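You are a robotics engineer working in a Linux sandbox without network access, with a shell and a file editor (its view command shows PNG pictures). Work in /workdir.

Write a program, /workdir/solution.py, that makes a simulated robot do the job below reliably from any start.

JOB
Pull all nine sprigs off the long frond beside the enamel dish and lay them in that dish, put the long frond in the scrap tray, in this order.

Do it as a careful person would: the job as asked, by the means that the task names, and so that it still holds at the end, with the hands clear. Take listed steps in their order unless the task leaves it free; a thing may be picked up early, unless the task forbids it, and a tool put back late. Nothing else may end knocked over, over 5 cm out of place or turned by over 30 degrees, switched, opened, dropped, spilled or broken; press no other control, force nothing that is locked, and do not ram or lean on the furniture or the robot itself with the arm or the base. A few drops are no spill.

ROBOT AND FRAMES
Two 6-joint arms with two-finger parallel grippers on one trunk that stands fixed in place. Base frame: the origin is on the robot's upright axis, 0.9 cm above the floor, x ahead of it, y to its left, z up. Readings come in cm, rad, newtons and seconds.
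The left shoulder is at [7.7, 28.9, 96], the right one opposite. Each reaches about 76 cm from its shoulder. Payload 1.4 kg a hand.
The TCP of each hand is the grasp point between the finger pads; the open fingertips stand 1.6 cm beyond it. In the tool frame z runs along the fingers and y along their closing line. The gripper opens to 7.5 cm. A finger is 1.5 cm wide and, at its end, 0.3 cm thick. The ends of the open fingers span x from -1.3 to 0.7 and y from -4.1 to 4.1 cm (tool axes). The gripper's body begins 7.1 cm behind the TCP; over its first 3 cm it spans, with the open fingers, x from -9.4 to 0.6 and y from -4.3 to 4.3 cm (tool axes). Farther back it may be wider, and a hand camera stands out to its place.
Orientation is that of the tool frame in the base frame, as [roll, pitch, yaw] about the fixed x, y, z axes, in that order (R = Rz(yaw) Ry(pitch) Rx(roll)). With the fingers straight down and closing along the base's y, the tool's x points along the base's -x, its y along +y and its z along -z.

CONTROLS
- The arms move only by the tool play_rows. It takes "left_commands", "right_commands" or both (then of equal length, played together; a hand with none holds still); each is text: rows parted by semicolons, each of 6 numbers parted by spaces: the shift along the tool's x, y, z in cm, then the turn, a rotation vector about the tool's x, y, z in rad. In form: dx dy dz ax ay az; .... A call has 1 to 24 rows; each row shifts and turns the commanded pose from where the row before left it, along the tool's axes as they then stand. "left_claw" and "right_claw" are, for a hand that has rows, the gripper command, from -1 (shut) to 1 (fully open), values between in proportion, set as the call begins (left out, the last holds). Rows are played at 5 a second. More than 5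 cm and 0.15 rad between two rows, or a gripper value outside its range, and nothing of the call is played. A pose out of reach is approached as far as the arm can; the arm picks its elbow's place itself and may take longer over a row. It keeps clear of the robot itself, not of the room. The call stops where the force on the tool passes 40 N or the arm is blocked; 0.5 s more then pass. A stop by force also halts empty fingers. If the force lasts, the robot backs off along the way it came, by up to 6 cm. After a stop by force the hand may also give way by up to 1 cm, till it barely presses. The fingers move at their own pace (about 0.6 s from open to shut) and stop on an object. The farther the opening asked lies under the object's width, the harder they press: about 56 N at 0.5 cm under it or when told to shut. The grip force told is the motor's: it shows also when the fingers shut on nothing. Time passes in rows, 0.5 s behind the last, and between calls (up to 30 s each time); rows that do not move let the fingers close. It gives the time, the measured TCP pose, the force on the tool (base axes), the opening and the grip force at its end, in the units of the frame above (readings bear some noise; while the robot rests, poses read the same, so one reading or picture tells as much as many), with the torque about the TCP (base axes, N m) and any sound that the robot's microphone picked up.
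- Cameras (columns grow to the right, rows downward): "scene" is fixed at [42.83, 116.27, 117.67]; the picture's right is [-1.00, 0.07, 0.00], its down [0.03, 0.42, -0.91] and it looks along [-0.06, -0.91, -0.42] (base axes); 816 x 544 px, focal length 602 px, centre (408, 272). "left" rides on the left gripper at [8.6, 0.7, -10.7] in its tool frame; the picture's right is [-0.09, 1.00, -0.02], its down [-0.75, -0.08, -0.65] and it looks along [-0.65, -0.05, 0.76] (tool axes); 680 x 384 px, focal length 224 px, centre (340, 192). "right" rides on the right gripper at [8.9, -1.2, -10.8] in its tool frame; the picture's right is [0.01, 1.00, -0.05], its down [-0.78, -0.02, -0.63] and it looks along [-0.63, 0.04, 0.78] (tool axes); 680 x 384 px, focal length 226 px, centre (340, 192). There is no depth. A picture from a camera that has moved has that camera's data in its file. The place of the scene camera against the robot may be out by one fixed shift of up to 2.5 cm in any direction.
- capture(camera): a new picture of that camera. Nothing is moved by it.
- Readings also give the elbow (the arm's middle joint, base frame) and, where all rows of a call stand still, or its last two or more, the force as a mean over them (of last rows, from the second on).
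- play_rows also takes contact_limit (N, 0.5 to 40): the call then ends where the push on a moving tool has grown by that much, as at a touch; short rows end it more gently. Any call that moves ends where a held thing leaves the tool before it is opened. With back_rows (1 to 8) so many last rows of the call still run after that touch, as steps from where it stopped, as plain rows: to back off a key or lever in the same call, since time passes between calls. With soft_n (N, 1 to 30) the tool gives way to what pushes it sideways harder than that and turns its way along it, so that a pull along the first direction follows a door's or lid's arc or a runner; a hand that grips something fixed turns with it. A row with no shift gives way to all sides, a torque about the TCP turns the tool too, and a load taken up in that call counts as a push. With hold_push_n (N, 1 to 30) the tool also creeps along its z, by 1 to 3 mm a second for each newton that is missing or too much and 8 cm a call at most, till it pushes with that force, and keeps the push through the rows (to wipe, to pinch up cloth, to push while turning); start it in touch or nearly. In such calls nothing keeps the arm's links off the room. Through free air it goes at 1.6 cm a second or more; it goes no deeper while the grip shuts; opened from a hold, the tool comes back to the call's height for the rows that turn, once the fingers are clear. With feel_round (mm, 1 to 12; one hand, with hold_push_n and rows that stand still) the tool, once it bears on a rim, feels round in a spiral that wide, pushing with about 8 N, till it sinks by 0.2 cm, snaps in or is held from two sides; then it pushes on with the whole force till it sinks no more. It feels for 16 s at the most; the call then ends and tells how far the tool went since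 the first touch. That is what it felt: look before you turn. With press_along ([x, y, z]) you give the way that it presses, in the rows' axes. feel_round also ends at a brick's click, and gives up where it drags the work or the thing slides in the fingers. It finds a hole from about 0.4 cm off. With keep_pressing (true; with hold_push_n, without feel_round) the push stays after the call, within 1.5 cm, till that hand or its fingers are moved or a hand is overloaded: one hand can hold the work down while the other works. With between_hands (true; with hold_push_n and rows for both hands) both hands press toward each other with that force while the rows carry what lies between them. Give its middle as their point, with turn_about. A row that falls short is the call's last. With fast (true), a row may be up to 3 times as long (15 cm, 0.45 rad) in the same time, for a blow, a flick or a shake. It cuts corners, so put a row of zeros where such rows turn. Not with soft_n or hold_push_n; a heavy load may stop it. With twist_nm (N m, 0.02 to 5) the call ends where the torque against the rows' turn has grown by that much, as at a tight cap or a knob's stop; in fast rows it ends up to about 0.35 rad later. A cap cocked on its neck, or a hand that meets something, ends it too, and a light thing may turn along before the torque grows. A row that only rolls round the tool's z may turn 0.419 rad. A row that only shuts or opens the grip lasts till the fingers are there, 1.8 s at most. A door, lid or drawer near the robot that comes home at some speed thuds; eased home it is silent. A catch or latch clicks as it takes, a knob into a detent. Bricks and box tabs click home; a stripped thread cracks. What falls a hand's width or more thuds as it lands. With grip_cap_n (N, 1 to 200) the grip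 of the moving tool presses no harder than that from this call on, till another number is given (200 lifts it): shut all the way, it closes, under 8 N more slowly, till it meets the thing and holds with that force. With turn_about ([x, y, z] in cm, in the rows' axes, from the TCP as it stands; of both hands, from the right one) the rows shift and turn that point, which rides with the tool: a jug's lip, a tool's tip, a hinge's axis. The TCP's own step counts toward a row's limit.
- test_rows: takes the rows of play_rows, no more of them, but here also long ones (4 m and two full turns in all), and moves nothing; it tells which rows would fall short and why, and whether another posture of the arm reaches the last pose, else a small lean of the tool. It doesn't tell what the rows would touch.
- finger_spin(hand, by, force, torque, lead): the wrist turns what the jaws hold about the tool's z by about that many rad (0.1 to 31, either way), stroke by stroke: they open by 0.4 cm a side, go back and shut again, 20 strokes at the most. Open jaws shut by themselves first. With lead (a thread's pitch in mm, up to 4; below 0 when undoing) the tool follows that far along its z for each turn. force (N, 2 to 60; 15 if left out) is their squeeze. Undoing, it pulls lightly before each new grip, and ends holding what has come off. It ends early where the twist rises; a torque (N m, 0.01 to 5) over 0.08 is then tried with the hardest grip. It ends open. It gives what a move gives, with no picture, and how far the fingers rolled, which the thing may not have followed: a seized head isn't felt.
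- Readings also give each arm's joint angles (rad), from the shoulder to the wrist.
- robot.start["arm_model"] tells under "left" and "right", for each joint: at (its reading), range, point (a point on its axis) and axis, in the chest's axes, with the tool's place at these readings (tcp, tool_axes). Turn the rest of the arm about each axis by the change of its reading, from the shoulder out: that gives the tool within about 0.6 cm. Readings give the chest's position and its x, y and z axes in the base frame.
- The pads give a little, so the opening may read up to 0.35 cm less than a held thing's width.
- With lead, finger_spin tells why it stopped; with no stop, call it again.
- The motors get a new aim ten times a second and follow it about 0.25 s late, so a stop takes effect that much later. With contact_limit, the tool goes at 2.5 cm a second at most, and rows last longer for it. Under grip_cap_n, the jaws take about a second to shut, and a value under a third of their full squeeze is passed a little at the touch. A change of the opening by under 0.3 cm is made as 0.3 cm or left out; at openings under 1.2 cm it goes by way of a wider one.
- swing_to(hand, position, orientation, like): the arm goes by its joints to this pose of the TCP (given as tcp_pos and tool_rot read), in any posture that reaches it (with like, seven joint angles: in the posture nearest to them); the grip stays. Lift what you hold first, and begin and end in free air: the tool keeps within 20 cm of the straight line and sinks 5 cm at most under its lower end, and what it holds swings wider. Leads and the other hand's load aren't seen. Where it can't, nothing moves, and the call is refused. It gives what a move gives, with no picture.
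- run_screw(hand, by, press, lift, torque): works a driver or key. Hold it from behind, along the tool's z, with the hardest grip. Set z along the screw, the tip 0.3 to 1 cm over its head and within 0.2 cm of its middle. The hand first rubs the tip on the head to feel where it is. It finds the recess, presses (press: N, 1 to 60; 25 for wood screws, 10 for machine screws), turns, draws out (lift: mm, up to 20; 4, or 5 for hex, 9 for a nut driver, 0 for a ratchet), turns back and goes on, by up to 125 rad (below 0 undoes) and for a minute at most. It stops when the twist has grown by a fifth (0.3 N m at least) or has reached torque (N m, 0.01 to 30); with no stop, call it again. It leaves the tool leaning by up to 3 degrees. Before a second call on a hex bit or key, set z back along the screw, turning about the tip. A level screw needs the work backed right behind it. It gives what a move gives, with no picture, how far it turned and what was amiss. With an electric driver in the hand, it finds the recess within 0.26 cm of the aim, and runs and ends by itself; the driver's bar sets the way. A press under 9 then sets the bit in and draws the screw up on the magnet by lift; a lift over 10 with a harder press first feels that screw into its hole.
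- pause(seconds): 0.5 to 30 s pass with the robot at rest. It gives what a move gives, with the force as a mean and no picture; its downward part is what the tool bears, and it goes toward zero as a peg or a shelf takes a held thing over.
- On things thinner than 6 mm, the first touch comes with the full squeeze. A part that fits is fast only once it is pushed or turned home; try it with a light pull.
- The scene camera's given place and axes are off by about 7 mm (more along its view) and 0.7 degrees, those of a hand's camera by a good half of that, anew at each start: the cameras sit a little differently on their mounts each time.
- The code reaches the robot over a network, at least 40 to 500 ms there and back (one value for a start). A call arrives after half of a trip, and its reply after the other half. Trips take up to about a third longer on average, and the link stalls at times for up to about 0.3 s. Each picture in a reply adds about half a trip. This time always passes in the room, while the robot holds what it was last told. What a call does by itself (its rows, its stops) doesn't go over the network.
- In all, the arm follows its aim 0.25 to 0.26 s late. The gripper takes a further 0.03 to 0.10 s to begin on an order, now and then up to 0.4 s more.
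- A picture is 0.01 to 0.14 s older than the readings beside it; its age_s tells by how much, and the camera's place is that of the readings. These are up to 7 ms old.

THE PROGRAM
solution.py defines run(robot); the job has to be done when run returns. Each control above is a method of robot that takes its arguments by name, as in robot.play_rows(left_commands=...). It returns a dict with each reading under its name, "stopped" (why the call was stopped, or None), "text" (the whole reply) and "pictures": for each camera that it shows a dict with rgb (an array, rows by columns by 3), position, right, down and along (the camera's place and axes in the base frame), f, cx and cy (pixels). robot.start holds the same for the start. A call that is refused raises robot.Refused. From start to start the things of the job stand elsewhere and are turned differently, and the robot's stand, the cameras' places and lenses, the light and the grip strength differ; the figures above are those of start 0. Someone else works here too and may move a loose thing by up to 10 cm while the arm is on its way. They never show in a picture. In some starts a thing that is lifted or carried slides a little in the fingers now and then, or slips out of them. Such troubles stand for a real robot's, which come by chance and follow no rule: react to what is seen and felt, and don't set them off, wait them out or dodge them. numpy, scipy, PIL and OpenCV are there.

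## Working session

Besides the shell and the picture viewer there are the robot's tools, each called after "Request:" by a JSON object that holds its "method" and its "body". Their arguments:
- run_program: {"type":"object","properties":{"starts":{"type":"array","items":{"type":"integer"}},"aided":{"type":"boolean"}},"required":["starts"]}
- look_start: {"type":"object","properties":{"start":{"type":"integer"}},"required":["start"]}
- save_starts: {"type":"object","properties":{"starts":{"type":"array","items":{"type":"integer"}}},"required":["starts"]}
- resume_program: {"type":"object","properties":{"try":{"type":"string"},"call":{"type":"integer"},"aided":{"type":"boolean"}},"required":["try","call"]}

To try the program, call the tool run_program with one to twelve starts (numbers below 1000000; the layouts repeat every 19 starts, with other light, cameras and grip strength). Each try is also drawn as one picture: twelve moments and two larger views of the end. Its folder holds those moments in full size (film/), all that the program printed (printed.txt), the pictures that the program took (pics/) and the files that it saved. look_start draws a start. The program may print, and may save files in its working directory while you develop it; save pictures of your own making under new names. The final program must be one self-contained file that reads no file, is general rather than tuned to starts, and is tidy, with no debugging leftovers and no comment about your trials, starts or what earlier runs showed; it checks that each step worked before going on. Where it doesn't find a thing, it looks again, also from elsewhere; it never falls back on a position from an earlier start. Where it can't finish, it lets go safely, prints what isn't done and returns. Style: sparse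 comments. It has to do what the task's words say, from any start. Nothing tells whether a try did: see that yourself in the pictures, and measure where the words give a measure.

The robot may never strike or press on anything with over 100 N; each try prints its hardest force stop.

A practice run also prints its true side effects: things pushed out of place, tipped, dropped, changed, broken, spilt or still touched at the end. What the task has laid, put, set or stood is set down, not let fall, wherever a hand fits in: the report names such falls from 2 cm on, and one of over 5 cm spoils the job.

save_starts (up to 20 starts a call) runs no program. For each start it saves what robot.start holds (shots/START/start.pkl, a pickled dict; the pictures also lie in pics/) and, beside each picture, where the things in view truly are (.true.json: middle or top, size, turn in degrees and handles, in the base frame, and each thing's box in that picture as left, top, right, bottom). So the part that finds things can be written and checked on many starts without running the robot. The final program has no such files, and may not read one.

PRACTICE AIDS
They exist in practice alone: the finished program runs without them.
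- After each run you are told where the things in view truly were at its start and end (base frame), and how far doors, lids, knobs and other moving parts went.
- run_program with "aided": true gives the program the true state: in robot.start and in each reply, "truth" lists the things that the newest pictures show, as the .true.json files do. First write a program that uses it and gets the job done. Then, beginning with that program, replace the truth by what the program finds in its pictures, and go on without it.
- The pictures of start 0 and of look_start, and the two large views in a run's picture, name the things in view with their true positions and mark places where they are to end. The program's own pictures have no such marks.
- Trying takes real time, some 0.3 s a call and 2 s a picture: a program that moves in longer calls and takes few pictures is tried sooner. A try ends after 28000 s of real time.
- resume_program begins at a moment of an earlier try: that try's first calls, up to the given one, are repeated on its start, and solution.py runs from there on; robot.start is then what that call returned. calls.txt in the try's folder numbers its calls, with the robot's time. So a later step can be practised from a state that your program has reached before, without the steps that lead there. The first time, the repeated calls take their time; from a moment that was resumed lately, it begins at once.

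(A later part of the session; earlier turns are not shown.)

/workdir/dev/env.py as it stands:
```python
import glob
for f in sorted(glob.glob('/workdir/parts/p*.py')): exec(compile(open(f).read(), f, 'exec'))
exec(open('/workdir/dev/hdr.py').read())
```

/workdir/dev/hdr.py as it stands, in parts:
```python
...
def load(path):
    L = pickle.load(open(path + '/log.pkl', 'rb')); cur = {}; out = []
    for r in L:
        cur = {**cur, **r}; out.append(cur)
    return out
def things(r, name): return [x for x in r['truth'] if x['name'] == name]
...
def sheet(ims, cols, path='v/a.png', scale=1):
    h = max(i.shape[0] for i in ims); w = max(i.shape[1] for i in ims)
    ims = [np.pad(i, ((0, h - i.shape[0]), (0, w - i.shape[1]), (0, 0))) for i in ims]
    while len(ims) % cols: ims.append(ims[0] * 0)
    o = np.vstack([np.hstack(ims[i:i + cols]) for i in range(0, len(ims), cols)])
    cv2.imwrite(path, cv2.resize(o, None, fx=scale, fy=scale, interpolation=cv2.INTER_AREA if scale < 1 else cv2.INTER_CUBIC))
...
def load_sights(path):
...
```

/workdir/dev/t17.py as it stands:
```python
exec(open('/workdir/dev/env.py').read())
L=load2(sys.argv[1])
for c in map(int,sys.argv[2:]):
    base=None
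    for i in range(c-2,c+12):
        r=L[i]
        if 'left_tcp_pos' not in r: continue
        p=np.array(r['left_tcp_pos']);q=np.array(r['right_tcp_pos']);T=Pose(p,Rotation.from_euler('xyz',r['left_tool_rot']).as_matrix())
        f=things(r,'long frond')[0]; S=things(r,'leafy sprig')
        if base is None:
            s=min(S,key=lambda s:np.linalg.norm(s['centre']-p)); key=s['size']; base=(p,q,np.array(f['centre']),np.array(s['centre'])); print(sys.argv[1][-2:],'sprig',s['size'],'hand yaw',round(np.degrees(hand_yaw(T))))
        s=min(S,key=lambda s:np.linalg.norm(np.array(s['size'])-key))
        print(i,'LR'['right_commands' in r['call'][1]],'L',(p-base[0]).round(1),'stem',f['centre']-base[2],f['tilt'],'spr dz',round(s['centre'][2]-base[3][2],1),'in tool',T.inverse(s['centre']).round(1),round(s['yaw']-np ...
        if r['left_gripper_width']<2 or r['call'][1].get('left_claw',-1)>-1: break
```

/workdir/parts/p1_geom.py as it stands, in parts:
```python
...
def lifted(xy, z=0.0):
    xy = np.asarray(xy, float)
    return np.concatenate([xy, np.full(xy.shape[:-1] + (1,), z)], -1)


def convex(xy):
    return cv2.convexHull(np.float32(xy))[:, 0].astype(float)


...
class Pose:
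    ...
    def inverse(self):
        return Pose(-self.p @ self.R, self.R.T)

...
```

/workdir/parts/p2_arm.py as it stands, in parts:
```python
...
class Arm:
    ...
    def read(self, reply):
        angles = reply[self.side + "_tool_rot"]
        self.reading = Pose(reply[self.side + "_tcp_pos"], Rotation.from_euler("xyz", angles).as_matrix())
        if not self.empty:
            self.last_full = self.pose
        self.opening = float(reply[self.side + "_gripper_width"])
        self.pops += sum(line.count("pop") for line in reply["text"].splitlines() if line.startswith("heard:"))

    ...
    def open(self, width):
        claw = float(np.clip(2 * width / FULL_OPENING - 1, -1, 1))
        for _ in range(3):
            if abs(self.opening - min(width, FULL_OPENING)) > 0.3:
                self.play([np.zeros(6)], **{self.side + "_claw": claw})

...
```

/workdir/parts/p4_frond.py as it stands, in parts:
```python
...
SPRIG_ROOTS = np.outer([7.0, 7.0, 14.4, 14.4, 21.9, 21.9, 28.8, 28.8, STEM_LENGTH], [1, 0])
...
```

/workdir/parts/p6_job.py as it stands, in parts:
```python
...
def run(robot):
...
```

```bash
cd /workdir; cat > dev/t30.py <<'E'
exec(open('/workdir/dev/env.py').read())
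import re
def grips(run):
    L,F,S,views=load_sights(run); N=open(run+'/notes.txt').read().splitlines();out=[]
    M=[(int(m[1]),int(m[2]),np.array(m[3].split(),float),float(m[4]),np.array(m[5].split(),float),float(m[6])) for l in N if (m:=re.match(r'\[(\d+) .*MEET left \[(\d)\].*tips \[(.*?)\] (\S+) \[(.*?)\] w (\S+)',l))]
    T=lambda r:Pose(r['left_tcp_pos'],Rotation.from_euler('xyz',r['left_tool_rot']).as_matrix())
    for i,r in enumerate(L):
        c=r.get('call',('',{}))[1]
        if c.get('grip_cap_n',99)<6 and 'left_claw' in c and 'grip_cap_n' not in L[i-1]['call'][1]:
            m=[m for m in M if m[0]<i][-1]; W=[]
            for q in L[i:]:
                if q['call'][1].get('left_claw',-1)>-1: break
                if 'left_gripper_width' in q:
                    w=q['left_gripper_width']; P='pop' in q['text']
                    if not W or abs(w-last)>.12 or P: W.append(f"{w:.2f}/{q['left_gripper_force']:.0f}"+'P'*P); last=w
            j=max(k for k in range(i) if 'left_tcp_pos' in L[k]);key=things(L[0],'leafy sprig')[m[1]]['size']
            sp=lambda r:min(things(r,'leafy sprig'),key=lambda s:np.linalg.norm(np.array(s['size'])-key))
            if i-1 not in S or not things(L[j],'leafy sprig'): continue
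            s=S[i-1];rel=Pose(*s['out']).inverse@Pose(*s['views'][0][2])
            out.append(dict(run=run.split('start')[1],call=i,sprig=m[1],yaw=m[3],lean=m[4],w=m[5],W=W,lost=last<1.5,rel=(rel.p,rel.R),leaves=F.leaves[m[1]],fit=s['likeness'],w0=r['left_gripper_width'],f0=L[i+1].get('left_gripper_force'),w1=L[i+1].get('left_gripper_width'),
               ds=(np.array(sp(r)['centre'])-sp(L[j])['centre'])@T(r).R,dh=(T(r).p-T(L[j]).p)@T(r).R,dyaw=sp(r)['yaw']-sp(L[j])['yaw'],rely=sp(r)['yaw']-things(r,'long frond')[0]['yaw'],tilt=(sp(L[j])['tilt'],sp(r)['tilt'])))
    return out
if sys.argv[0].endswith('t30.py'):
    G=[g for run in sys.argv[1:] for g in grips(run)];pickle.dump(G,open('v/grips.pkl','wb'))
    for g in sorted(G,key=lambda g:(g['sprig'],(g['yaw']+90)%180)): print(g['sprig'],g['run'],g['call'],round(g['yaw']),g['lean'][0],'ds',*g['ds'][:2].round(1),'dh',*g['dh'][:2].round(1),'dyaw',g['dyaw'],g['rely'],g['w'],*g['W'][:3],'LOST'*g['lost'])
E
python3 dev/t30.py runs/015_* runs/023_* runs/030_*
```

```text
0 68 325 -90 -0.25 ds 0.0 0.0 dh -0.1 0.0 dyaw 0.0 0.0 5.33 5.12/5 4.03/0P 2.51/0 LOST
0 77 293 -88 -0.24 ds -0.0 0.1 dh 0.0 0.0 dyaw 0.0 0.0 5.32 4.90/2 2.17/0P 
0 81 284 -88 -0.24 ds 0.0 0.2 dh 0.1 -0.1 dyaw 0.0 0.0 5.35 4.98/3 4.96/3P 3.32/0 LOST
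0 112 407 -88 -0.52 ds -0.1 -0.1 dh 0.1 0.4 dyaw 0.0 0.0 5.32 5.72/0 5.36/2 4.45/6P LOST
0 70 385 115 -0.5 ds -0.0 -0.2 dh 0.1 0.3 dyaw 1.0 1.0 4.89 4.45/2 4.45/2P 
0 64 307 -63 -0.5 ds 0.1 0.2 dh 0.2 -0.1 dyaw 1.0 0.0 4.9 4.64/2 4.41/16P 3.80/20 
0 113 421 125 -0.52 ds 0.0 -0.0 dh -0.1 0.1 dyaw 1.0 0.0 4.79 3.89/16 3.89/4P 
0 84 389 128 -0.52 ds 0.0 0.0 dh -0.2 0.1 dyaw 0.0 0.0 4.73 3.87/4 3.90/5P 
1 77 261 -88 -0.24 ds -0.0 0.1 dh 0.1 0.0 dyaw 0.0 0.0 5.27 5.11/2 3.92/0P 1.36/0 LOST
1 81 265 -80 -0.24 ds -0.0 0.1 dh 0.1 -0.0 dyaw 0.0 0.0 5.44 5.12/1 4.30/0P 1.29/0 LOST
1 109 295 -80 -0.24 ds 0.0 0.0 dh 0.1 0.2 dyaw 0.0 0.0 5.44 5.08/1 4.61/4P 
1 70 310 -120 -0.52 ds 0.0 0.0 dh 0.2 0.1 dyaw 0.0 0.0 4.87 4.25/7 4.17/2P 3.86/8 
1 112 371 -118 -0.52 ds 0.0 0.0 dh 0.1 0.1 dyaw 0.0 0.0 4.82 4.03/14 4.03/4P 
1 113 390 -118 -0.52 ds 0.0 0.0 dh -0.0 0.0 dyaw 0.0 0.0 4.87 4.32/3 4.32/3P 
1 68 296 -110 -0.52 ds 0.1 0.0 dh -0.1 -0.0 dyaw 0.0 0.0 4.92 4.55/3 4.52/2P 4.03/5 
1 84 357 -95 -0.52 ds 0.0 0.0 dh 0.2 0.1 dyaw 0.0 0.0 5.22 4.81/1 4.42/2P 
1 64 279 -93 -0.5 ds -0.0 0.1 dh 0.1 -0.2 dyaw 0.0 0.0 5.13 4.72/2 4.72/2P 
2 110 289 -82 -0.39 ds 0.2 0.3 dh 0.1 -0.2 dyaw 1.0 1.0 5.42 3.74/4P 2.49/0 0.00/36 LOST
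2 64 220 -75 -0.39 ds -0.1 -0.0 dh -0.0 0.0 dyaw 0.0 0.0 5.15 4.62/2 4.60/2P 
2 68 268 -75 -0.25 ds 0.0 0.0 dh 0.1 -0.0 dyaw 0.0 0.0 5.1 4.59/4 4.55/2P 
2 70 275 -75 -0.25 ds 0.1 0.0 dh 0.1 0.1 dyaw 0.0 0.0 5.19 4.60/2 4.13/6P 
2 81 238 -75 -0.25 ds 0.1 0.0 dh 0.2 -0.0 dyaw 0.0 0.0 5.15 4.47/3 4.45/3P 
2 84 330 -75 -0.25 ds 0.0 0.0 dh 0.3 0.1 dyaw 0.0 0.0 5.27 4.47/3 4.47/3P 
2 113 359 -75 -0.39 ds 0.0 -0.1 dh -0.3 -0.0 dyaw 0.0 0.0 5.09 4.64/2 4.64/2P 
2 101 226 -74 -0.24 ds 0.0 0.0 dh 0.0 0.1 dyaw 0.0 0.0 5.16 4.77/2 4.77/2P 
2 77 231 -68 -0.25 ds 0.0 0.0 dh 0.1 -0.0 dyaw 0.0 0.0 4.89 4.27/2 4.27/2P 
2 109 268 120 -0.25 ds -0.1 0.1 dh -0.1 0.0 dyaw 0.0 0.0 4.98 4.49/1 4.09/4P 
2 112 271 135 -0.52 ds 0.1 -0.0 dh -0.2 0.1 dyaw 0.0 0.0 4.54 3.89/2 3.92/4P 3.10/0 LOST
3 101 200 -135 -0.64 ds 0.1 -0.1 dh -0.0 0.2 dyaw 0.0 0.0 4.86 4.71/1 3.10/0P 0.00/33 LOST
3 110 187 -135 -0.64 ds -0.1 0.0 dh 0.2 0.1 dyaw 0.0 0.0 4.86 4.77/1 3.76/0P 0.00/20 LOST
3 112 247 -135 -0.64 ds 0.0 -0.1 dh 0.2 0.1 dyaw 0.0 0.0 4.76 4.81/2 2.00/0P 0.00/13 LOST
3 70 242 -120 -0.25 ds 0.0 0.0 dh 0.0 -0.0 dyaw 0.0 0.0 4.67 3.90/6 3.86/4P 
3 109 237 -120 -0.25 ds 0.0 0.0 dh 0.2 0.0 dyaw 0.0 0.0 4.64 4.26/1 4.29/2P 
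3 113 330 -120 -0.25 ds 0.1 -0.1 dh 0.1 0.1 dyaw 0.0 0.0 4.63 4.10/3 4.10/2P 
3 64 194 -112 -0.25 ds 0.0 0.0 dh 0.0 -0.0 dyaw -1.0 -1.0 4.64 4.18/2 4.16/2P 
3 68 240 -112 -0.25 ds 0.0 0.0 dh 0.2 0.0 dyaw 0.0 0.0 4.6 4.03/4 4.03/2P 
3 77 202 -112 -0.25 ds 0.0 0.0 dh 0.0 0.0 dyaw 0.0 0.0 4.56 3.81/12 3.67/6 3.67/5P 
3 81 212 -112 -0.25 ds 0.0 0.0 dh 0.0 -0.0 dyaw 0.0 0.0 4.66 4.49/2 4.06/2P 
3 84 305 -112 -0.25 ds 0.0 0.0 dh 0.1 0.1 dyaw 0.0 0.0 4.76 4.29/2 4.26/1P 
4 64 165 -60 -0.25 ds 0.0 0.0 dh 0.0 0.2 dyaw 0.0 0.0 4.61 3.78/17 3.25/17 3.38/6 
4 70 208 -60 -0.25 ds 0.0 0.0 dh 0.1 0.1 dyaw 1.0 1.0 4.63 3.98/8 2.34/0P 0.00/0 LOST
4 77 175 -60 -0.25 ds -0.1 -0.1 dh 0.0 0.1 dyaw 0.0 0.0 4.46 4.09/3 4.09/3P 
4 68 172 -59 -0.24 ds 0.1 0.1 dh 0.2 -0.1 dyaw 0.0 0.0 4.45 4.06/14 3.86/6 3.86/5P 
4 81 185 -52 -0.25 ds 0.1 0.1 dh -0.0 0.1 dyaw 0.0 0.0 4.49 4.17/2 4.17/1P 
4 82 182 -52 -0.25 ds -0.0 -0.1 dh 0.0 -0.0 dyaw 0.0 0.0 4.45 3.82/12 3.71/5P 
4 84 231 -52 -0.25 ds -0.1 -0.1 dh -0.0 0.1 dyaw 0.0 0.0 4.52 3.77/16 3.69/5P 
4 88 204 128 -0.52 ds 0.0 0.0 dh 0.0 -0.0 dyaw 0.0 0.0 4.32 4.39/2 4.39/1P 4.07/11 
4 101 172 -52 -0.25 ds -0.0 -0.1 dh -0.0 0.1 dyaw 0.0 0.0 4.5 4.18/1 4.18/1P 
4 109 211 -52 -0.25 ds 0.0 0.0 dh 0.1 0.0 dyaw 0.0 0.0 4.52 3.94/3 3.94/3P 
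4 110 163 -52 -0.25 ds 0.0 0.0 dh 0.0 0.2 dyaw 0.0 0.0 4.57 3.94/2 3.94/3P 
4 112 218 -52 -0.25 ds 0.0 0.0 dh -0.0 0.2 dyaw 0.0 0.0 4.48 3.91/3 3.89/3P 
4 113 253 128 -0.39 ds -0.1 -0.1 dh 0.2 -0.1 dyaw 0.0 0.0 4.57 4.21/2 4.21/2P 
4 99 240 132 -0.64 ds -0.0 0.1 dh 0.1 -0.2 dyaw 0.0 0.0 4.44 3.84/13 
4 99 282 132 -0.64 ds 0.2 0.1 dh 0.2 -0.3 dyaw 1.0 1.0 4.44 3.63/15 3.15/5 
4 80 210 135 -0.52 ds -0.1 -0.1 dh 0.1 -0.2 dyaw 0.0 0.0 4.33 3.90/3 3.90/2P 
5 80 170 -128 -0.52 ds 0.0 0.0 dh -0.0 0.1 dyaw 0.0 0.0 4.17 3.26/10 2.94/7 2.98/6P 
5 99 178 -128 -0.52 ds 0.1 -0.1 dh 0.2 -0.0 dyaw 1.0 0.0 4.38 3.57/3 3.30/16P 
5 64 137 -105 -0.25 ds 0.0 0.1 dh 0.1 -0.1 dyaw 0.0 0.0 4.65 4.16/2 4.14/2P 
5 70 176 -105 -0.25 ds 0.0 0.1 dh 0.1 -0.0 dyaw 0.0 0.0 4.64 4.10/2 4.10/2P 
5 76 158 -105 -0.25 ds 0.0 0.0 dh 0.1 0.1 dyaw 0.0 0.0 4.73 4.15/4 4.10/1P 3.66/4 
5 84 201 -105 -0.25 ds 0.0 0.0 dh 0.0 0.1 dyaw 0.0 0.0 4.86 4.34/2 3.80/4P 
5 101 148 -105 -0.25 ds 0.0 0.0 dh 0.0 0.0 dyaw 0.0 0.0 4.64 4.14/2 4.14/2P 
5 109 185 -105 -0.25 ds -0.0 -0.0 dh -0.0 -0.1 dyaw -1.0 0.0 4.62 4.23/1 4.23/2P 3.89/7 
5 110 140 -105 -0.25 ds 0.0 0.0 dh -0.0 -0.0 dyaw -1.0 -1.0 4.65 4.09/1 4.09/1P 
5 112 150 -105 -0.25 ds 0.0 0.0 dh -0.1 0.0 dyaw 0.0 0.0 4.56 4.03/2 
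5 112 171 -105 -0.25 ds 0.0 0.0 dh 0.1 -0.0 dyaw -1.0 0.0 4.56 4.10/2 3.76/5 
5 112 192 -105 -0.25 ds 0.0 -0.0 dh 0.1 -0.1 dyaw -1.0 0.0 4.56 3.65/16 3.64/4P 
5 113 221 -105 -0.25 ds 0.0 -0.1 dh 0.0 0.1 dyaw 0.0 0.0 4.6 4.00/16 3.78/7 3.78/5P 
5 68 145 -104 -0.24 ds 0.0 0.1 dh 0.2 -0.0 dyaw 0.0 0.0 4.62 4.49/3 3.99/0 3.96/4P 
5 77 152 -98 -0.25 ds 2.0 0.1 dh -0.0 0.2 dyaw 26.0 26.0 4.73 0.00/46P LOST
5 81 159 -98 -0.25 ds 0.0 0.0 dh -0.0 -0.0 dyaw 0.0 0.0 4.9 4.33/2 4.33/2P 
5 82 150 -98 -0.25 ds 0.0 0.0 dh 0.1 -0.1 dyaw 0.0 0.0 4.81 4.54/1 4.22/11P 3.73/7 
5 88 173 -96 -0.24 ds 0.0 0.0 dh -0.1 -0.1 dyaw 0.0 0.0 4.88 4.71/2 4.71/1P 3.61/0 LOST
6 76 130 -75 -0.25 ds -0.1 0.1 dh 0.1 0.1 dyaw 0.0 0.0 4.54 3.89/3 3.49/5P 
6 99 152 -73 -0.39 ds 0.0 0.0 dh -0.0 -0.0 dyaw 0.0 0.0 4.52 4.08/1 4.08/2P 
6 82 120 -60 -0.25 ds -0.0 0.1 dh 0.0 0.0 dyaw 0.0 0.0 3.71 3.02/0 2.82/3 2.93/4P 
6 112 123 -60 -0.25 ds 0.0 0.0 dh 0.0 0.1 dyaw 0.0 0.0 3.41 3.19/2 3.01/13 2.72/4 LOST
6 113 146 -60 -0.25 ds 0.0 0.0 dh -0.0 0.0 dyaw 0.0 0.0 3.56 3.24/2 3.08/2 2.46/0 
6 113 167 -60 -0.25 ds 0.0 0.0 dh -0.0 0.1 dyaw 0.0 0.0 3.56 2.97/5 0.54/7 LOST
6 113 192 -60 -0.25 ds -0.0 0.1 dh -0.1 0.0 dyaw 0.0 -1.0 3.56 2.94/6 2.94/5P 
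6 64 118 -52 -0.25 ds 0.0 0.0 dh 0.1 -0.0 dyaw 0.0 0.0 3.8 3.42/2 3.04/18 0.00/24P LOST
6 68 118 -52 -0.25 ds -0.1 -0.1 dh 0.1 -0.1 dyaw 0.0 0.0 3.71 3.27/13 3.17/4P 
6 70 149 -52 -0.25 ds -0.1 -0.1 dh 0.2 -0.1 dyaw 0.0 0.0 3.81 3.24/5 2.15/0P 0.00/46 LOST
6 77 123 -52 -0.25 ds 0.1 0.1 dh 0.1 0.1 dyaw 0.0 0.0 3.7 3.81/1 3.18/3 3.22/6P 
6 80 134 128 -0.25 ds -0.1 0.0 dh 0.1 -0.1 dyaw 0.0 0.0 3.63 3.41/2 2.96/7 2.98/6P 
6 88 145 -52 -0.25 ds -0.0 -0.1 dh 0.0 0.0 dyaw 0.0 0.0 3.81 3.13/20 3.08/6P 
6 101 124 -52 -0.25 ds 0.0 0.0 dh 0.1 0.1 dyaw 0.0 0.0 3.87 3.59/1 3.59/2P 
6 110 123 -52 -0.25 ds 1.1 0.1 dh -0.2 -0.0 dyaw 4.0 4.0 3.86 1.47/0P 0.00/10 LOST
6 81 133 -45 -0.25 ds 0.0 0.2 dh 0.1 0.4 dyaw 0.0 0.0 4.48 3.76/7 3.69/6P 
6 84 172 -38 -0.25 ds 0.1 0.1 dh 0.2 -0.0 dyaw 0.0 0.0 4.57 4.06/2 4.06/2P 
6 109 160 -38 -0.25 ds 0.1 0.1 dh -0.0 0.1 dyaw 0.0 0.0 4.36 3.86/2 3.89/3P 
7 68 93 -142 -0.25 ds 0.0 0.0 dh 0.1 -0.1 dyaw 0.0 0.0 4.38 4.39/5 4.32/1P 
7 70 127 -142 -0.25 ds 1.5 0.4 dh 0.2 0.0 dyaw -8.0 -8.0 4.42 0.00/46P LOST
7 76 103 -142 -0.25 ds -0.1 0.0 dh 0.3 -0.0 dyaw 0.0 0.0 4.38 4.33/3 4.32/2P 
7 84 109 -142 -0.25 ds -0.0 0.1 dh 0.1 -0.0 dyaw 0.0 0.0 4.48 4.47/2 3.17/2 1.40/0 LOST
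7 84 132 -142 -0.25 ds -0.1 0.1 dh -0.0 0.1 dyaw 0.0 0.0 4.48 4.29/2 4.29/2P 3.54/0 LOST
7 110 96 -142 -0.25 ds -0.1 0.1 dh -0.1 0.0 dyaw 0.0 0.0 4.2 4.46/1 4.28/0P 4.00/4 
7 99 122 -142 -0.39 ds 2.4 0.9 dh -0.1 -0.2 dyaw -16.0 -16.0 4.4 0.00/37P LOST
7 64 92 -112 -0.25 ds 0.0 0.0 dh -0.0 0.0 dyaw 0.0 0.0 4.78 4.07/4 4.20/4P 
7 77 92 -112 -0.25 ds -0.0 -0.1 dh 0.1 -0.0 dyaw 0.0 0.0 4.61 4.20/3 4.20/3P 
7 80 105 -112 -0.39 ds -0.1 0.1 dh -0.0 0.0 dyaw 0.0 0.0 4.83 4.38/2 4.38/2P 
7 81 98 -112 -0.25 ds 0.0 0.0 dh 0.0 0.0 dyaw 0.0 0.0 4.75 4.56/2 4.56/1P 
7 82 97 -112 -0.25 ds 0.0 0.0 dh 0.1 0.0 dyaw 0.0 0.0 4.73 4.56/1 4.54/2P 
7 88 112 -112 -0.25 ds 0.0 0.0 dh 0.0 0.1 dyaw 0.0 0.0 4.7 4.39/2 4.39/1P 
7 101 98 -112 -0.25 ds 0.0 0.0 dh 0.1 0.0 dyaw 0.0 0.0 4.78 4.54/1 4.54/1P 
7 109 101 -112 -0.25 ds 0.0 0.0 dh 0.2 0.0 dyaw 0.0 0.0 4.78 4.58/1 4.58/1P 4.12/3 
7 112 100 -112 -0.25 ds 0.0 0.0 dh 0.1 -0.0 dyaw -1.0 -1.0 4.71 4.36/2 4.36/1P 
7 113 117 -112 -0.25 ds 0.0 0.0 dh 0.2 0.0 dyaw 0.0 0.0 4.75 4.40/2 4.40/2P 
8 64 69 165 -0.25 ds 0.0 0.0 dh 0.0 -0.0 dyaw 0.0 0.0 4.49 3.86/3 3.72/3P 
8 68 68 165 -0.25 ds -0.0 -0.2 dh 0.0 -0.1 dyaw 0.0 0.0 4.2 3.89/3 3.73/3P 
8 70 77 165 -0.25 ds -0.0 0.0 dh -0.1 -0.1 dyaw 0.0 0.0 4.38 3.78/4 3.74/2P 
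8 76 77 165 -0.25 ds -0.0 0.1 dh -0.2 0.1 dyaw 0.0 0.0 4.39 3.88/3 3.86/2P 
8 84 78 -15 -0.25 ds 0.0 -0.1 dh 0.0 0.0 dyaw 0.0 0.0 4.55 3.77/4 3.77/4P 
8 77 68 172 -0.25 ds -0.0 -0.1 dh 0.2 0.0 dyaw 1.0 1.0 4.44 3.95/2 3.95/3P 
8 80 73 172 -0.25 ds 0.1 0.0 dh 0.1 -0.0 dyaw 0.0 0.0 4.52 3.74/5 3.74/5P 
8 81 70 172 -0.25 ds 0.0 0.1 dh 0.0 -0.0 dyaw 0.0 0.0 4.48 4.22/2 4.22/1P 
8 82 71 172 -0.25 ds -0.0 -0.1 dh 0.1 -0.1 dyaw 0.0 0.0 4.5 4.22/1 4.22/1P 
8 88 83 172 -0.25 ds 0.0 -0.1 dh 0.1 0.0 dyaw 0.0 0.0 4.55 3.96/3 3.96/2P 
8 101 73 172 -0.25 ds 0.0 0.1 dh 0.1 -0.1 dyaw 0.0 0.0 4.54 4.22/1 4.22/1P 
8 109 76 172 -0.25 ds 0.0 0.0 dh 0.1 -0.1 dyaw 0.0 0.0 4.29 3.97/3 3.97/3P 
8 110 70 172 -0.25 ds 0.0 0.1 dh 0.1 0.1 dyaw 0.0 0.0 4.58 3.96/2 3.94/2P 
8 112 76 172 -0.25 ds 0.0 -0.2 dh 0.2 -0.0 dyaw 0.0 0.0 4.48 4.01/2 4.01/1P 
8 113 86 172 -0.25 ds 0.0 -0.1 dh 0.0 0.1 dyaw 1.0 0.0 4.58 3.97/3 3.97/2P 
8 99 88 172 -0.39 ds 0.0 0.2 dh -0.2 0.0 dyaw 0.0 0.0 4.42 4.05/2 4.05/1P 2.40/0 LOST
```

```bash
cd /workdir; cat > dev/t31.py <<'E'
exec(open('/workdir/dev/env.py').read())
from scipy.spatial import ConvexHull
G=pickle.load(open('v/grips.pkl','rb'))
def surface(P,n=12):
    H=ConvexHull(P);w=np.array([(i,j,n-i-j) for i in range(n+1) for j in range(n+1-i)])/n
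    return np.einsum('wk,skd->swd',w,P[H.simplices]).reshape(-1,3)
ims=[];k=26
for g in sorted(G,key=lambda g:(g['sprig'],(g['yaw']+90)%180)):
    if g['sprig'] not in map(int,sys.argv[1]): continue
    P=np.vstack([g['leaves'],lifted(SPRIG_ROOTS[g['sprig']],.3)]);Q=Pose(*g['rel']).inverse(surface(P,24))
    im=np.zeros((150,220,3),np.uint8);px=lambda q:np.int32((np.asarray(q)[...,[0,2]]+[4.5,3.2])*k)
    cv2.fillConvexPoly(im,np.int32(convex(px(Q))),(50,50,50))
    for s,c in((-1,0),(1,2)):
        for d,v in((.6,110),(.25,255)):
            m=np.zeros(im.shape[:2],np.uint8);cv2.fillConvexPoly(m,np.int32(convex(px(Q[s*Q[:,1]>(s*Q[:,1]).max()-d]))),1);im[m>0,c]=v
    cv2.polylines(im,[px([[.7,0,-3],[.7,0,1.6],[-.1,0,1.6],[-1.3,0,0],[-4,0,-3]])],False,(0,255,0))
    cv2.putText(im,f"{g['sprig']} {g['run']} {g['yaw']:.0f} w{np.ptp(Q[:,1]):.1f} c{(Q[:,1].max()+Q[:,1].min())/2:.1f}",(2,14),0,.5,(255,255,255));cv2.putText(im,' '.join(g['W'][:3]),(2,144),0,.5,(0,0,255) if g['lost'] else (255,255,255));ims.append(im)
sheet(ims,7)
E
python3 dev/t31.py 01237
```

```text
(no output)
```

View /workdir/v/a.png

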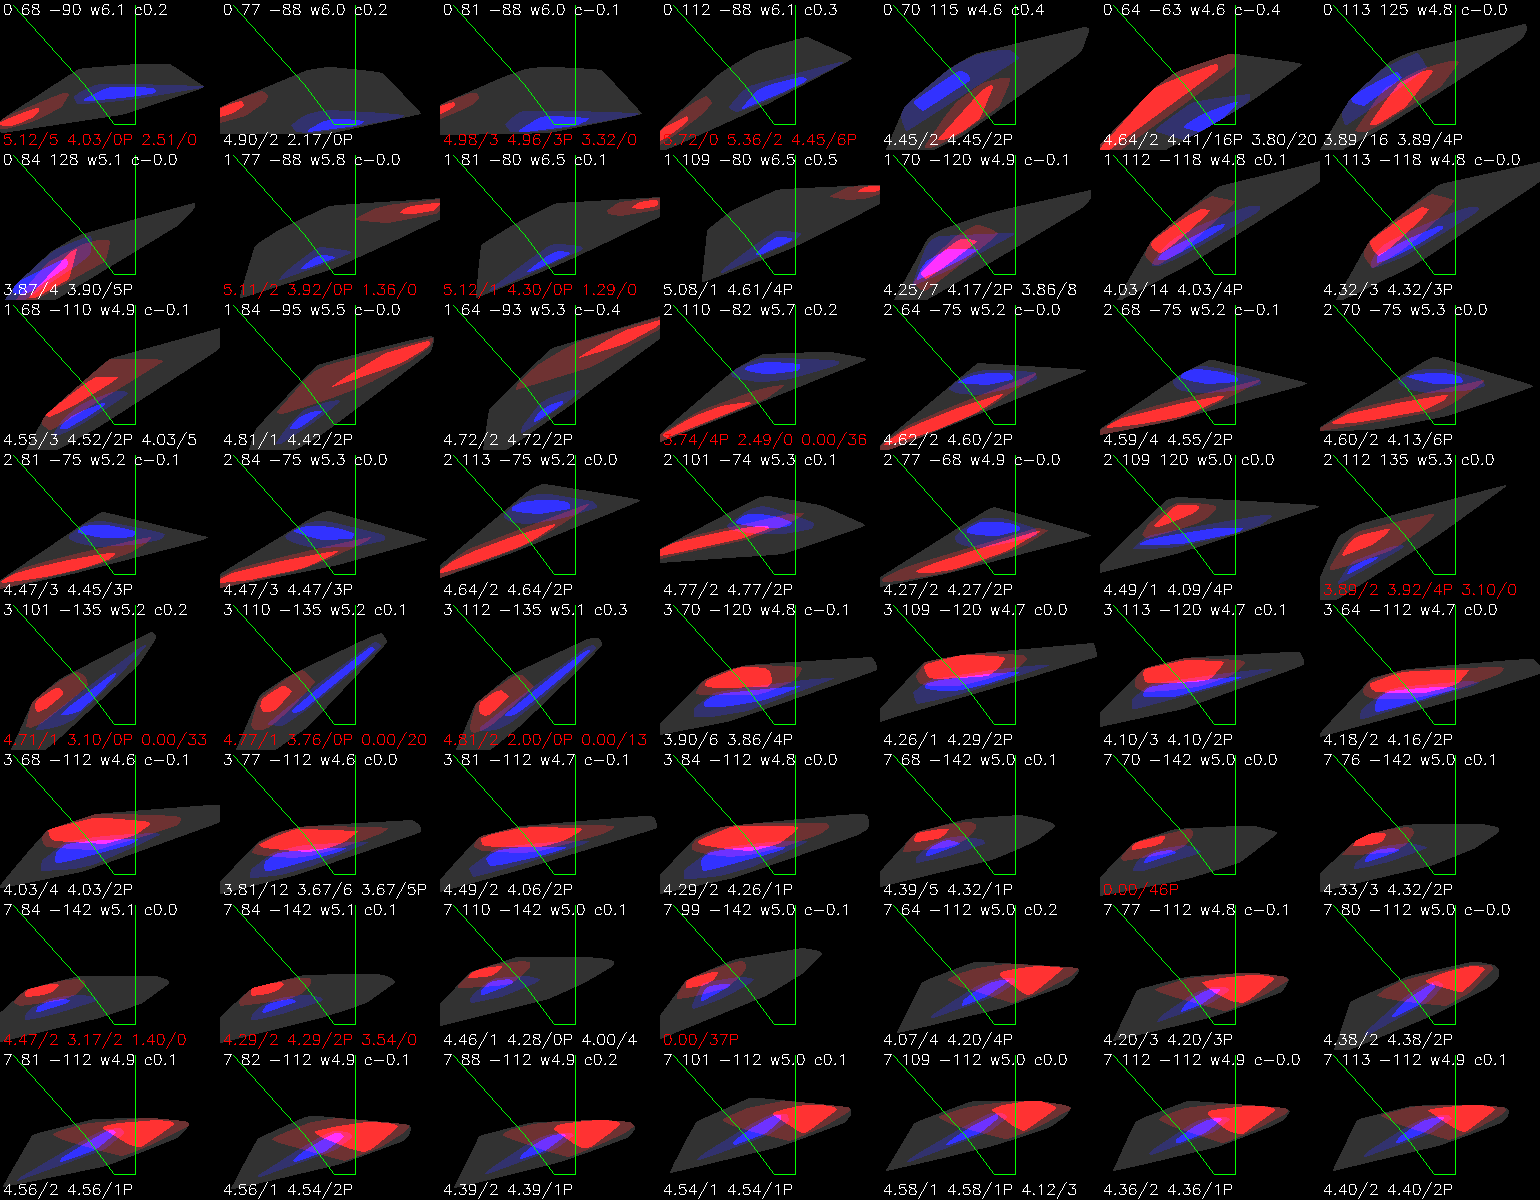

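```bash
cd /workdir; python3 dev/t31.py 4568
```

```text
(no output)
```

View /workdir/v/a.png

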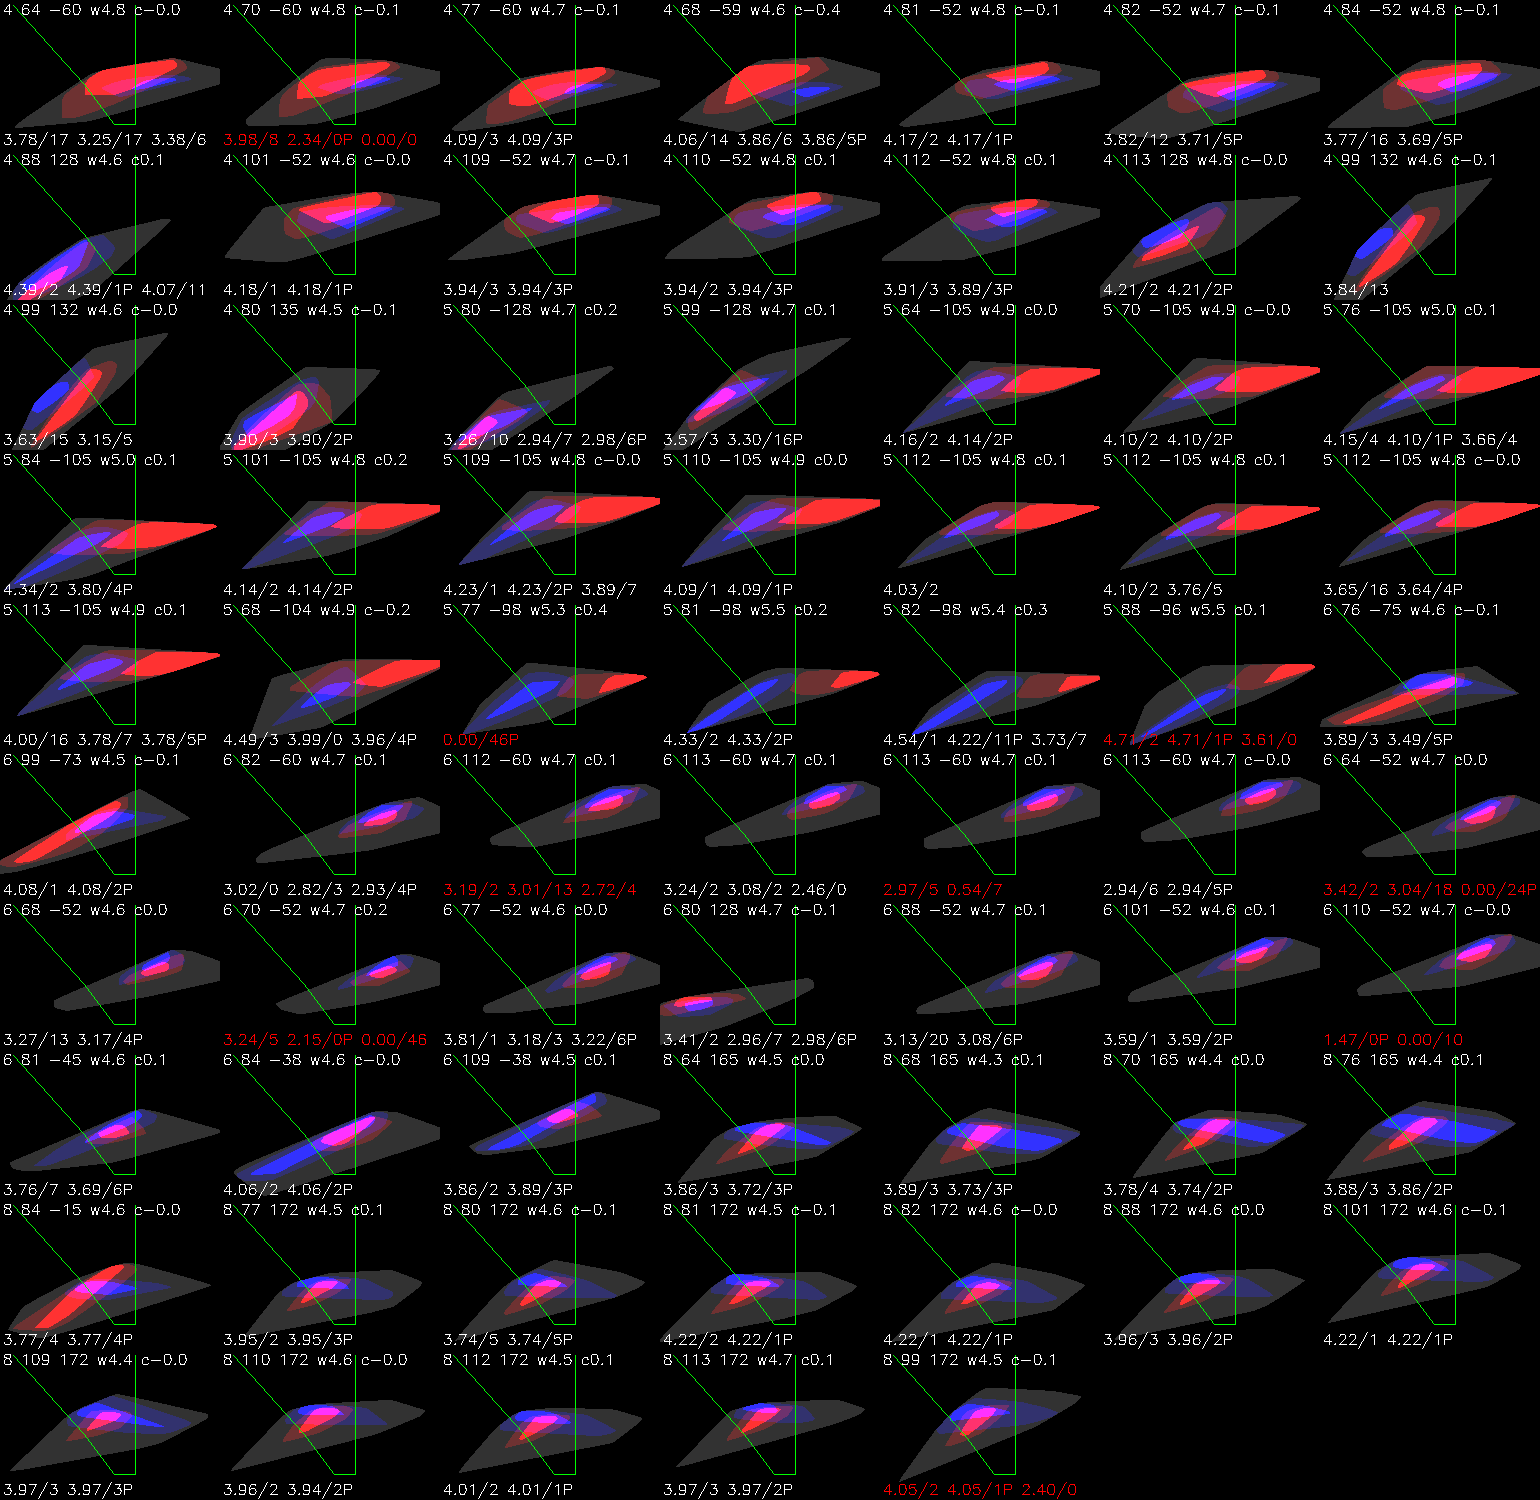

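```bash
cd /workdir; python3 dev/t17.py runs/030_start112 150 171 192 | cut -c1-130;  python3 dev/t17.py runs/030_start99 178 240 282 | cut -c1-130; python3 dev/t17.py runs/030_start110 140 | cut -c1-130 | head -6; grep -E "MEET left \[5\]|MEET left \[4\]" runs/030_start{112,99}/notes.txt | cut -c1-160; ls runs/030_start99
```

```text
12 sprig [5.7, 6.4, 1.8] hand yaw -13
148 L L [0. 0. 0.] stem [0. 0. 0.] 1 spr dz 0.0 in tool [ 0.2  0.6 -0.1] 102 1 6.86 0.1 
150 L L [ 0.2 -0.  -0.1] stem [0. 0. 0.] 1 spr dz 0.0 in tool [ 0.3  0.6 -0.3] 102 1 4.03 2.4 
151 L L [ 0.2 -0.  -0.1] stem [0. 0. 0.] 1 spr dz 0.0 in tool [ 0.3  0.6 -0.3] 102 1 4.03 1.8 
152 L L [-0.2  0.3  0.9] stem [-0.2  0.3  0.7] 3 spr dz 0.9 in tool [ 0.3  0.6 -0.1] 102 3 4.03 2.6 
153 L L [ 0.1 -0.   0.2] stem [0.  0.  0.3] 2 spr dz 0.3 in tool [ 0.2  0.6 -0.2] 102 2 4.03 2.4 
154 L L [-1.3  0.6  0.2] stem [-1.   0.7  0.3] 1 spr dz 0.4 in tool [ 0.1  0.5 -0.3] 104 1 4.03 2.5 
155 L L [-2.   1.4 -0. ] stem [-0.9  0.7  0.3] 1 spr dz 0.4 in tool [-0.9 -0.  -0.3] 103 1 6.84 0.0 
12 sprig [5.7, 6.4, 1.8] hand yaw -13
169 L L [0. 0. 0.] stem [0. 0. 0.] 1 spr dz 0.0 in tool [ 0.3  0.5 -0.1] 102 1 6.84 0.1 
171 L L [-0.1  0.  -0.2] stem [ 0.  -0.1  0. ] 1 spr dz 0.0 in tool [ 0.2  0.5 -0.3] 102 1 4.1 2.0 
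172 L L [-0.1  0.  -0.2] stem [ 0.  -0.1  0. ] 1 spr dz -0.1 in tool [ 0.1  0.6 -0.2] 102 1 3.76 5.0 
173 L L [-0.1  0.  -0.2] stem [ 0.  -0.1  0. ] 1 spr dz -0.1 in tool [ 0.1  0.6 -0.2] 102 1 3.76 5.5 
174 L L [-0.5  0.4  1.9] stem [-0.3  0.4  1.3] 5 spr dz 1.9 in tool [ 0.1  0.6 -0.1] 103 4 3.74 4.2 
175 L L [ 0.  -0.1  0.3] stem [ 0.1 -0.3  0.3] 2 spr dz 0.5 in tool [ 0.   0.5 -0.3] 102 2 3.76 5.3 
176 L L [-1.8  0.8  0.2] stem [-1.3  0.9  0.3] 1 spr dz 0.4 in tool [ 0.   0.5 -0.3] 104 1 3.76 5.2 
177 L L [-2.8  1.9 -0. ] stem [-1.   0.6  0.2] 1 spr dz 0.3 in tool [-1.5 -0.4  0.1] 103 1 6.86 0.1 
12 sprig [5.7, 6.4, 1.8] hand yaw -14
190 L L [0. 0. 0.] stem [0. 0. 0.] 1 spr dz 0.0 in tool [ 0.1  0.7 -0.2] 103 1 6.86 0.1 
192 L L [-0.1 -0.  -0.2] stem [0.1 0.  0. ] 1 spr dz -0.1 in tool [ 0.   0.7 -0.3] 102 1 3.65 16.4 
193 L L [-0.  -0.  -0.2] stem [0.1 0.  0. ] 1 spr dz -0.1 in tool [ 0.1  0.7 -0.3] 102 1 3.65 5.7 
194 L L [-0.5  0.5  3. ] stem [-0.3  0.6  2.1] 7 spr dz 2.9 in tool [-0.   0.7 -0. ] 103 6 3.65 6.3 
195 L L [ 0.1 -0.3  0.4] stem [ 0.2 -0.2  0.3] 2 spr dz 0.5 in tool [ 0.1  0.6 -0.2] 106 2 3.64 4.2  pop
196 L L [-0.9  0.2  0.2] stem [-0.4  0.3  0.2] 1 spr dz 0.2 in tool [ 0.1  0.6 -0.1] 105 2 3.64 4.9 
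197 R L [-1.5  0.6  0.1] stem [ -0.2 -23.4   0.4] 2 spr dz 0.1 in tool [ 0.1  0.7 -0.2] 106 1 3.64 4.6 
198 L L [ 7.4 14.2  0.8] stem [ -0.2 -23.4   0.4] 2 spr dz 1.0 in tool [-0.3  0.7 -0.2] 105 3 3.64 4.5 
200 L L [ 7.5 14.5  0.5] stem [ -0.2 -23.4   0.4] 2 spr dz 0.7 in tool [-0.4  0.6 -0.3] 105 3 3.64 4.7 
201 L L [ 7.6 14.4 -2.2] stem [ -0.2 -23.4   0.4] 2 spr dz -2.0 in tool [-0.3  0.6 -0.3] 105 3 3.64 4.4 
202 L L [ 7.6 14.3 -2.2] stem [ -0.2 -23.4   0.4] 2 spr dz -3.6 in tool [0.2 0.6 1.2] 106 0 4.93 0.1 
99 sprig [5.7, 6.4, 1.8] hand yaw -36
176 L L [0. 0. 0.] stem [0. 0. 0.] 1 spr dz 0.0 in tool [-0.   1.   0.7] 127 1 6.48 0.0 
178 L L [-0.1  0.  -0.2] stem [0. 0. 0.] 1 spr dz 0.0 in tool [-0.1  1.   0.6] 128 1 3.57 3.3 
179 L L [-0.1  0.  -0.2] stem [0. 0. 0.] 1 spr dz 0.0 in tool [-0.1  1.   0.6] 128 1 3.57 2.9 
180 L L [-0.3  0.2  0.8] stem [-0.2  0.2  0.4] 1 spr dz 0.8 in tool [-0.1  0.9  0.8] 128 1 3.57 2.8 
181 L L [-0.   0.1  0.3] stem [0.  0.  0.3] 0 spr dz 0.4 in tool [-0.1  0.9  0.6] 128 1 3.57 3.0 
182 L L [-3.1  2.2 -0.7] stem [-0.3  0.4  0.1] 1 spr dz -0.6 in tool [-0.3  1.1  0.8] 125 1 3.3 16.1  pop
183 L L [-1.9  1.5  0. ] stem [-0.3  0.4  0.1] 1 spr dz 0.1 in tool [-0.3  1.1  0.7] 125 0 3.3 5.1 
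184 R L [-1.9  1.6  0. ] stem [ -0.1 -29.3   0.2] 1 spr dz 0.1 in tool [-0.3  1.1  0.7] 125 0 3.3 4.5 
185 L L [-2.2  1.8  0.1] stem [ -0.1 -29.3   0.2] 1 spr dz 0.1 in tool [-0.3  1.1  0.8] 125 1 3.3 5.4 
186 L L [ 1.8 10.4  1.1] stem [ -0.1 -29.3   0.1] 1 spr dz 1.3 in tool [-0.9  0.8  1. ] 124 1 3.3 5.5 
187 L L [ 1.9 10.5  0.5] stem [ -0.1 -29.3   0.1] 1 spr dz 0.7 in tool [-0.9  0.8  0.9] 124 1 3.3 5.6 
189 L L [ 1.8 11.5  0. ] stem [ -0.1 -29.3   0.1] 1 spr dz 0.2 in tool [-0.8  0.7  1. ] 124 1 3.3 5.2 
99 sprig [5.4, 6.6, 1.8] hand yaw -119
238 L L [0. 0. 0.] stem [0. 0. 0.] 2 spr dz 0.0 in tool [-0.2 -0.5  0. ] 230 2 6.09 0.1 
240 L L [-0.1 -0.  -0.3] stem [0.1 0.  0. ] 2 spr dz 0.0 in tool [-0.3 -0.2 -0.2] 230 2 3.84 13.4 
241 L L [-0.1  0.1 -0.4] stem [0.1 0.  0. ] 2 spr dz -0.1 in tool [-0.4 -0.2 -0.1] 230 2 3.72 5.2 
242 L L [-0.3  0.3  0.6] stem [-0.1  0.1  0.5] 3 spr dz 0.8 in tool [-0.5 -0.3  0.1] 231 3 3.72 4.0 
243 L L [-0.2  0.1  0.1] stem [0.  0.1 0.3] 3 spr dz 0.5 in tool [-0.4 -0.3 -0.2] 231 3 3.72 4.2 
244 L L [1.2 1.5 0. ] stem [1.  1.1 0.3] 4 spr dz 0.6 in tool [-0.8 -0.2 -0.1] 230 4 3.72 4.8 
245 L L [ 1.8  2.5 -0.1] stem [0.7 1.  0.3] 4 spr dz 0.5 in tool [-2.2 -0.6  0.8] 231 4 6.12 0.0 
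99 sprig [5.4, 6.6, 1.8] hand yaw -119
280 L L [0. 0. 0.] stem [0. 0. 0.] 1 spr dz 0.0 in tool [ 0.2 -0.5 -0.3] 229 1 6.12 0.0 
282 L L [-0.2  0.2 -0.2] stem [ 0.1 -0.1 -0.1] 2 spr dz -0.3 in tool [ 0.2 -0.1 -0.1] 230 2 3.63 15.4 
283 L L [-0.2  0.3 -0.2] stem [-0.1 -0.1 -0.3] 2 spr dz -0.4 in tool [ 0.  -0.3  0.1] 230 2 3.15 5.2 
284 L L [-0.2  0.3 -0.3] stem [ 0.  -0.1 -0.3] 2 spr dz -0.5 in tool [ 0.1 -0.3  0.2] 231 4 3.18 5.3 
285 L L [-0.4  0.5  1.7] stem [-0.2  0.   0.8] 4 spr dz 1.4 in tool [ 0.1 -0.3  0.3] 232 4 3.18 5.1 
286 L L [-0.1  0.3  0.4] stem [ 0.  -0.2  0.2] 3 spr dz 0.3 in tool [-0.1 -0.2  0.2] 231 3 3.18 5.5 
287 L L [1.5 1.9 0.3] stem [1.3 1.  0.1] 4 spr dz 0.3 in tool [-0.4 -0.2  0.3] 231 4 3.18 6.5 
288 L L [ 2.3  3.2 -0.1] stem [0.7 0.9 0.1] 3 spr dz 0.2 in tool [-2.2 -0.9  1.2] 231 3 6.18 0.0 
10 sprig [5.7, 6.4, 1.8] hand yaw -5
138 L L [0. 0. 0.] stem [0. 0. 0.] 1 spr dz 0.0 in tool [ 0.3  0.5 -0.5] 109 1 6.85 0.2 
140 L L [ 0.  -0.  -0.1] stem [0.  0.1 0. ] 1 spr dz 0.0 in tool [ 0.3  0.5 -0.6] 108 1 4.09 1.3 
141 L L [ 0.  -0.  -0.1] stem [0.  0.1 0. ] 1 spr dz 0.0 in tool [ 0.3  0.5 -0.6] 108 1 4.09 1.5 
142 L L [-0.   0.2  1.3] stem [-0.2  0.3  0.4] 1 spr dz 1.4 in tool [ 0.3  0.6 -0.6] 109 1 4.09 1.4  pop
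143 L L [-1.9  1.1 -0.1] stem [-0.2  0.3  0.4] 1 spr dz 0.0 in tool [ 0.3  0.6 -0.7] 109 2 4.09 2.0 
runs/030_start112/notes.txt:[138 193s] MEET left [5] cost 1.37 at [-9.    3.    3.71] 90.72 tips [24.48  3.13 -0.89] -105.0 [-0.25  0.  ] w 4.56 6.86
runs/030_start112/notes.txt:[160 223s] MEET left [5] cost 1.37 at [-9.    3.    3.71] 90.72 tips [24.48  3.13 -0.89] -105.0 [-0.25  0.  ] w 4.56 6.86
runs/030_start112/notes.txt:[182 254s] MEET left [5] cost 1.37 at [-9.    3.    3.71] 90.72 tips [24.48  3.13 -0.89] -105.0 [-0.25  0.  ] w 4.56 6.86
runs/030_start112/notes.txt:[205 288s] MEET left [4] cost 1.81 at [-9.    0.    3.71] 102.72 tips [24.89 -4.01 -0.89] -52.5 [-0.25  0.  ] w 4.48 6.45
runs/030_start99/notes.txt:[166 218s] MEET left [5] cost 2.4 at [-1.5   4.5   3.75] 90.61 tips [25.2   3.8  -0.85] -127.5 [-0.52  0.  ] w 4.38 6.5
runs/030_start99/notes.txt:[194 257s] MEET left [4] cost 3.89 at [0.   1.5  3.86] 108.61 tips [24.83 -3.95 -0.74] 131.86 [-0.64  0.15] w 4.44 6.15
runs/030_start99/notes.txt:[227 296s] MEET left [4] cost 3.89 at [0.   1.5  3.86] 108.61 tips [24.83 -3.95 -0.74] 131.86 [-0.64  0.15] w 4.44 6.15
runs/030_start99/notes.txt:[252 335s] MEET left [4] cost 3.89 at [-0.    1.5   3.86] 108.61 tips [24.83 -3.95 -0.74] 131.86 [-0.64  0.15] w 4.44 6.15
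runs/030_start99/notes.txt:[267 360s] MEET left [4] cost 3.89 at [0.   1.5  3.86] 108.61 tips [24.83 -3.95 -0.74] 131.86 [-0.64  0.15] w 4.44 6.15
runs/030_start99/notes.txt:[293 401s] MEET left [4] cost 3.89 at [0.   1.5  3.86] 108.61 tips [24.83 -3.95 -0.74] 131.86 [-0.64  0.15] w 4.44 6.15
runs/030_start99/notes.txt:[317 433s] MEET left [4] cost 3.89 at [-0.    1.5   3.86] 108.61 tips [24.83 -3.95 -0.74] 131.86 [-0.64  0.15] w 4.44 6.15
calls.txt
film
film.png
log.pkl
notes.txt
pics
printed.txt
sights.pkl
snaps.pkl
solution.py
```

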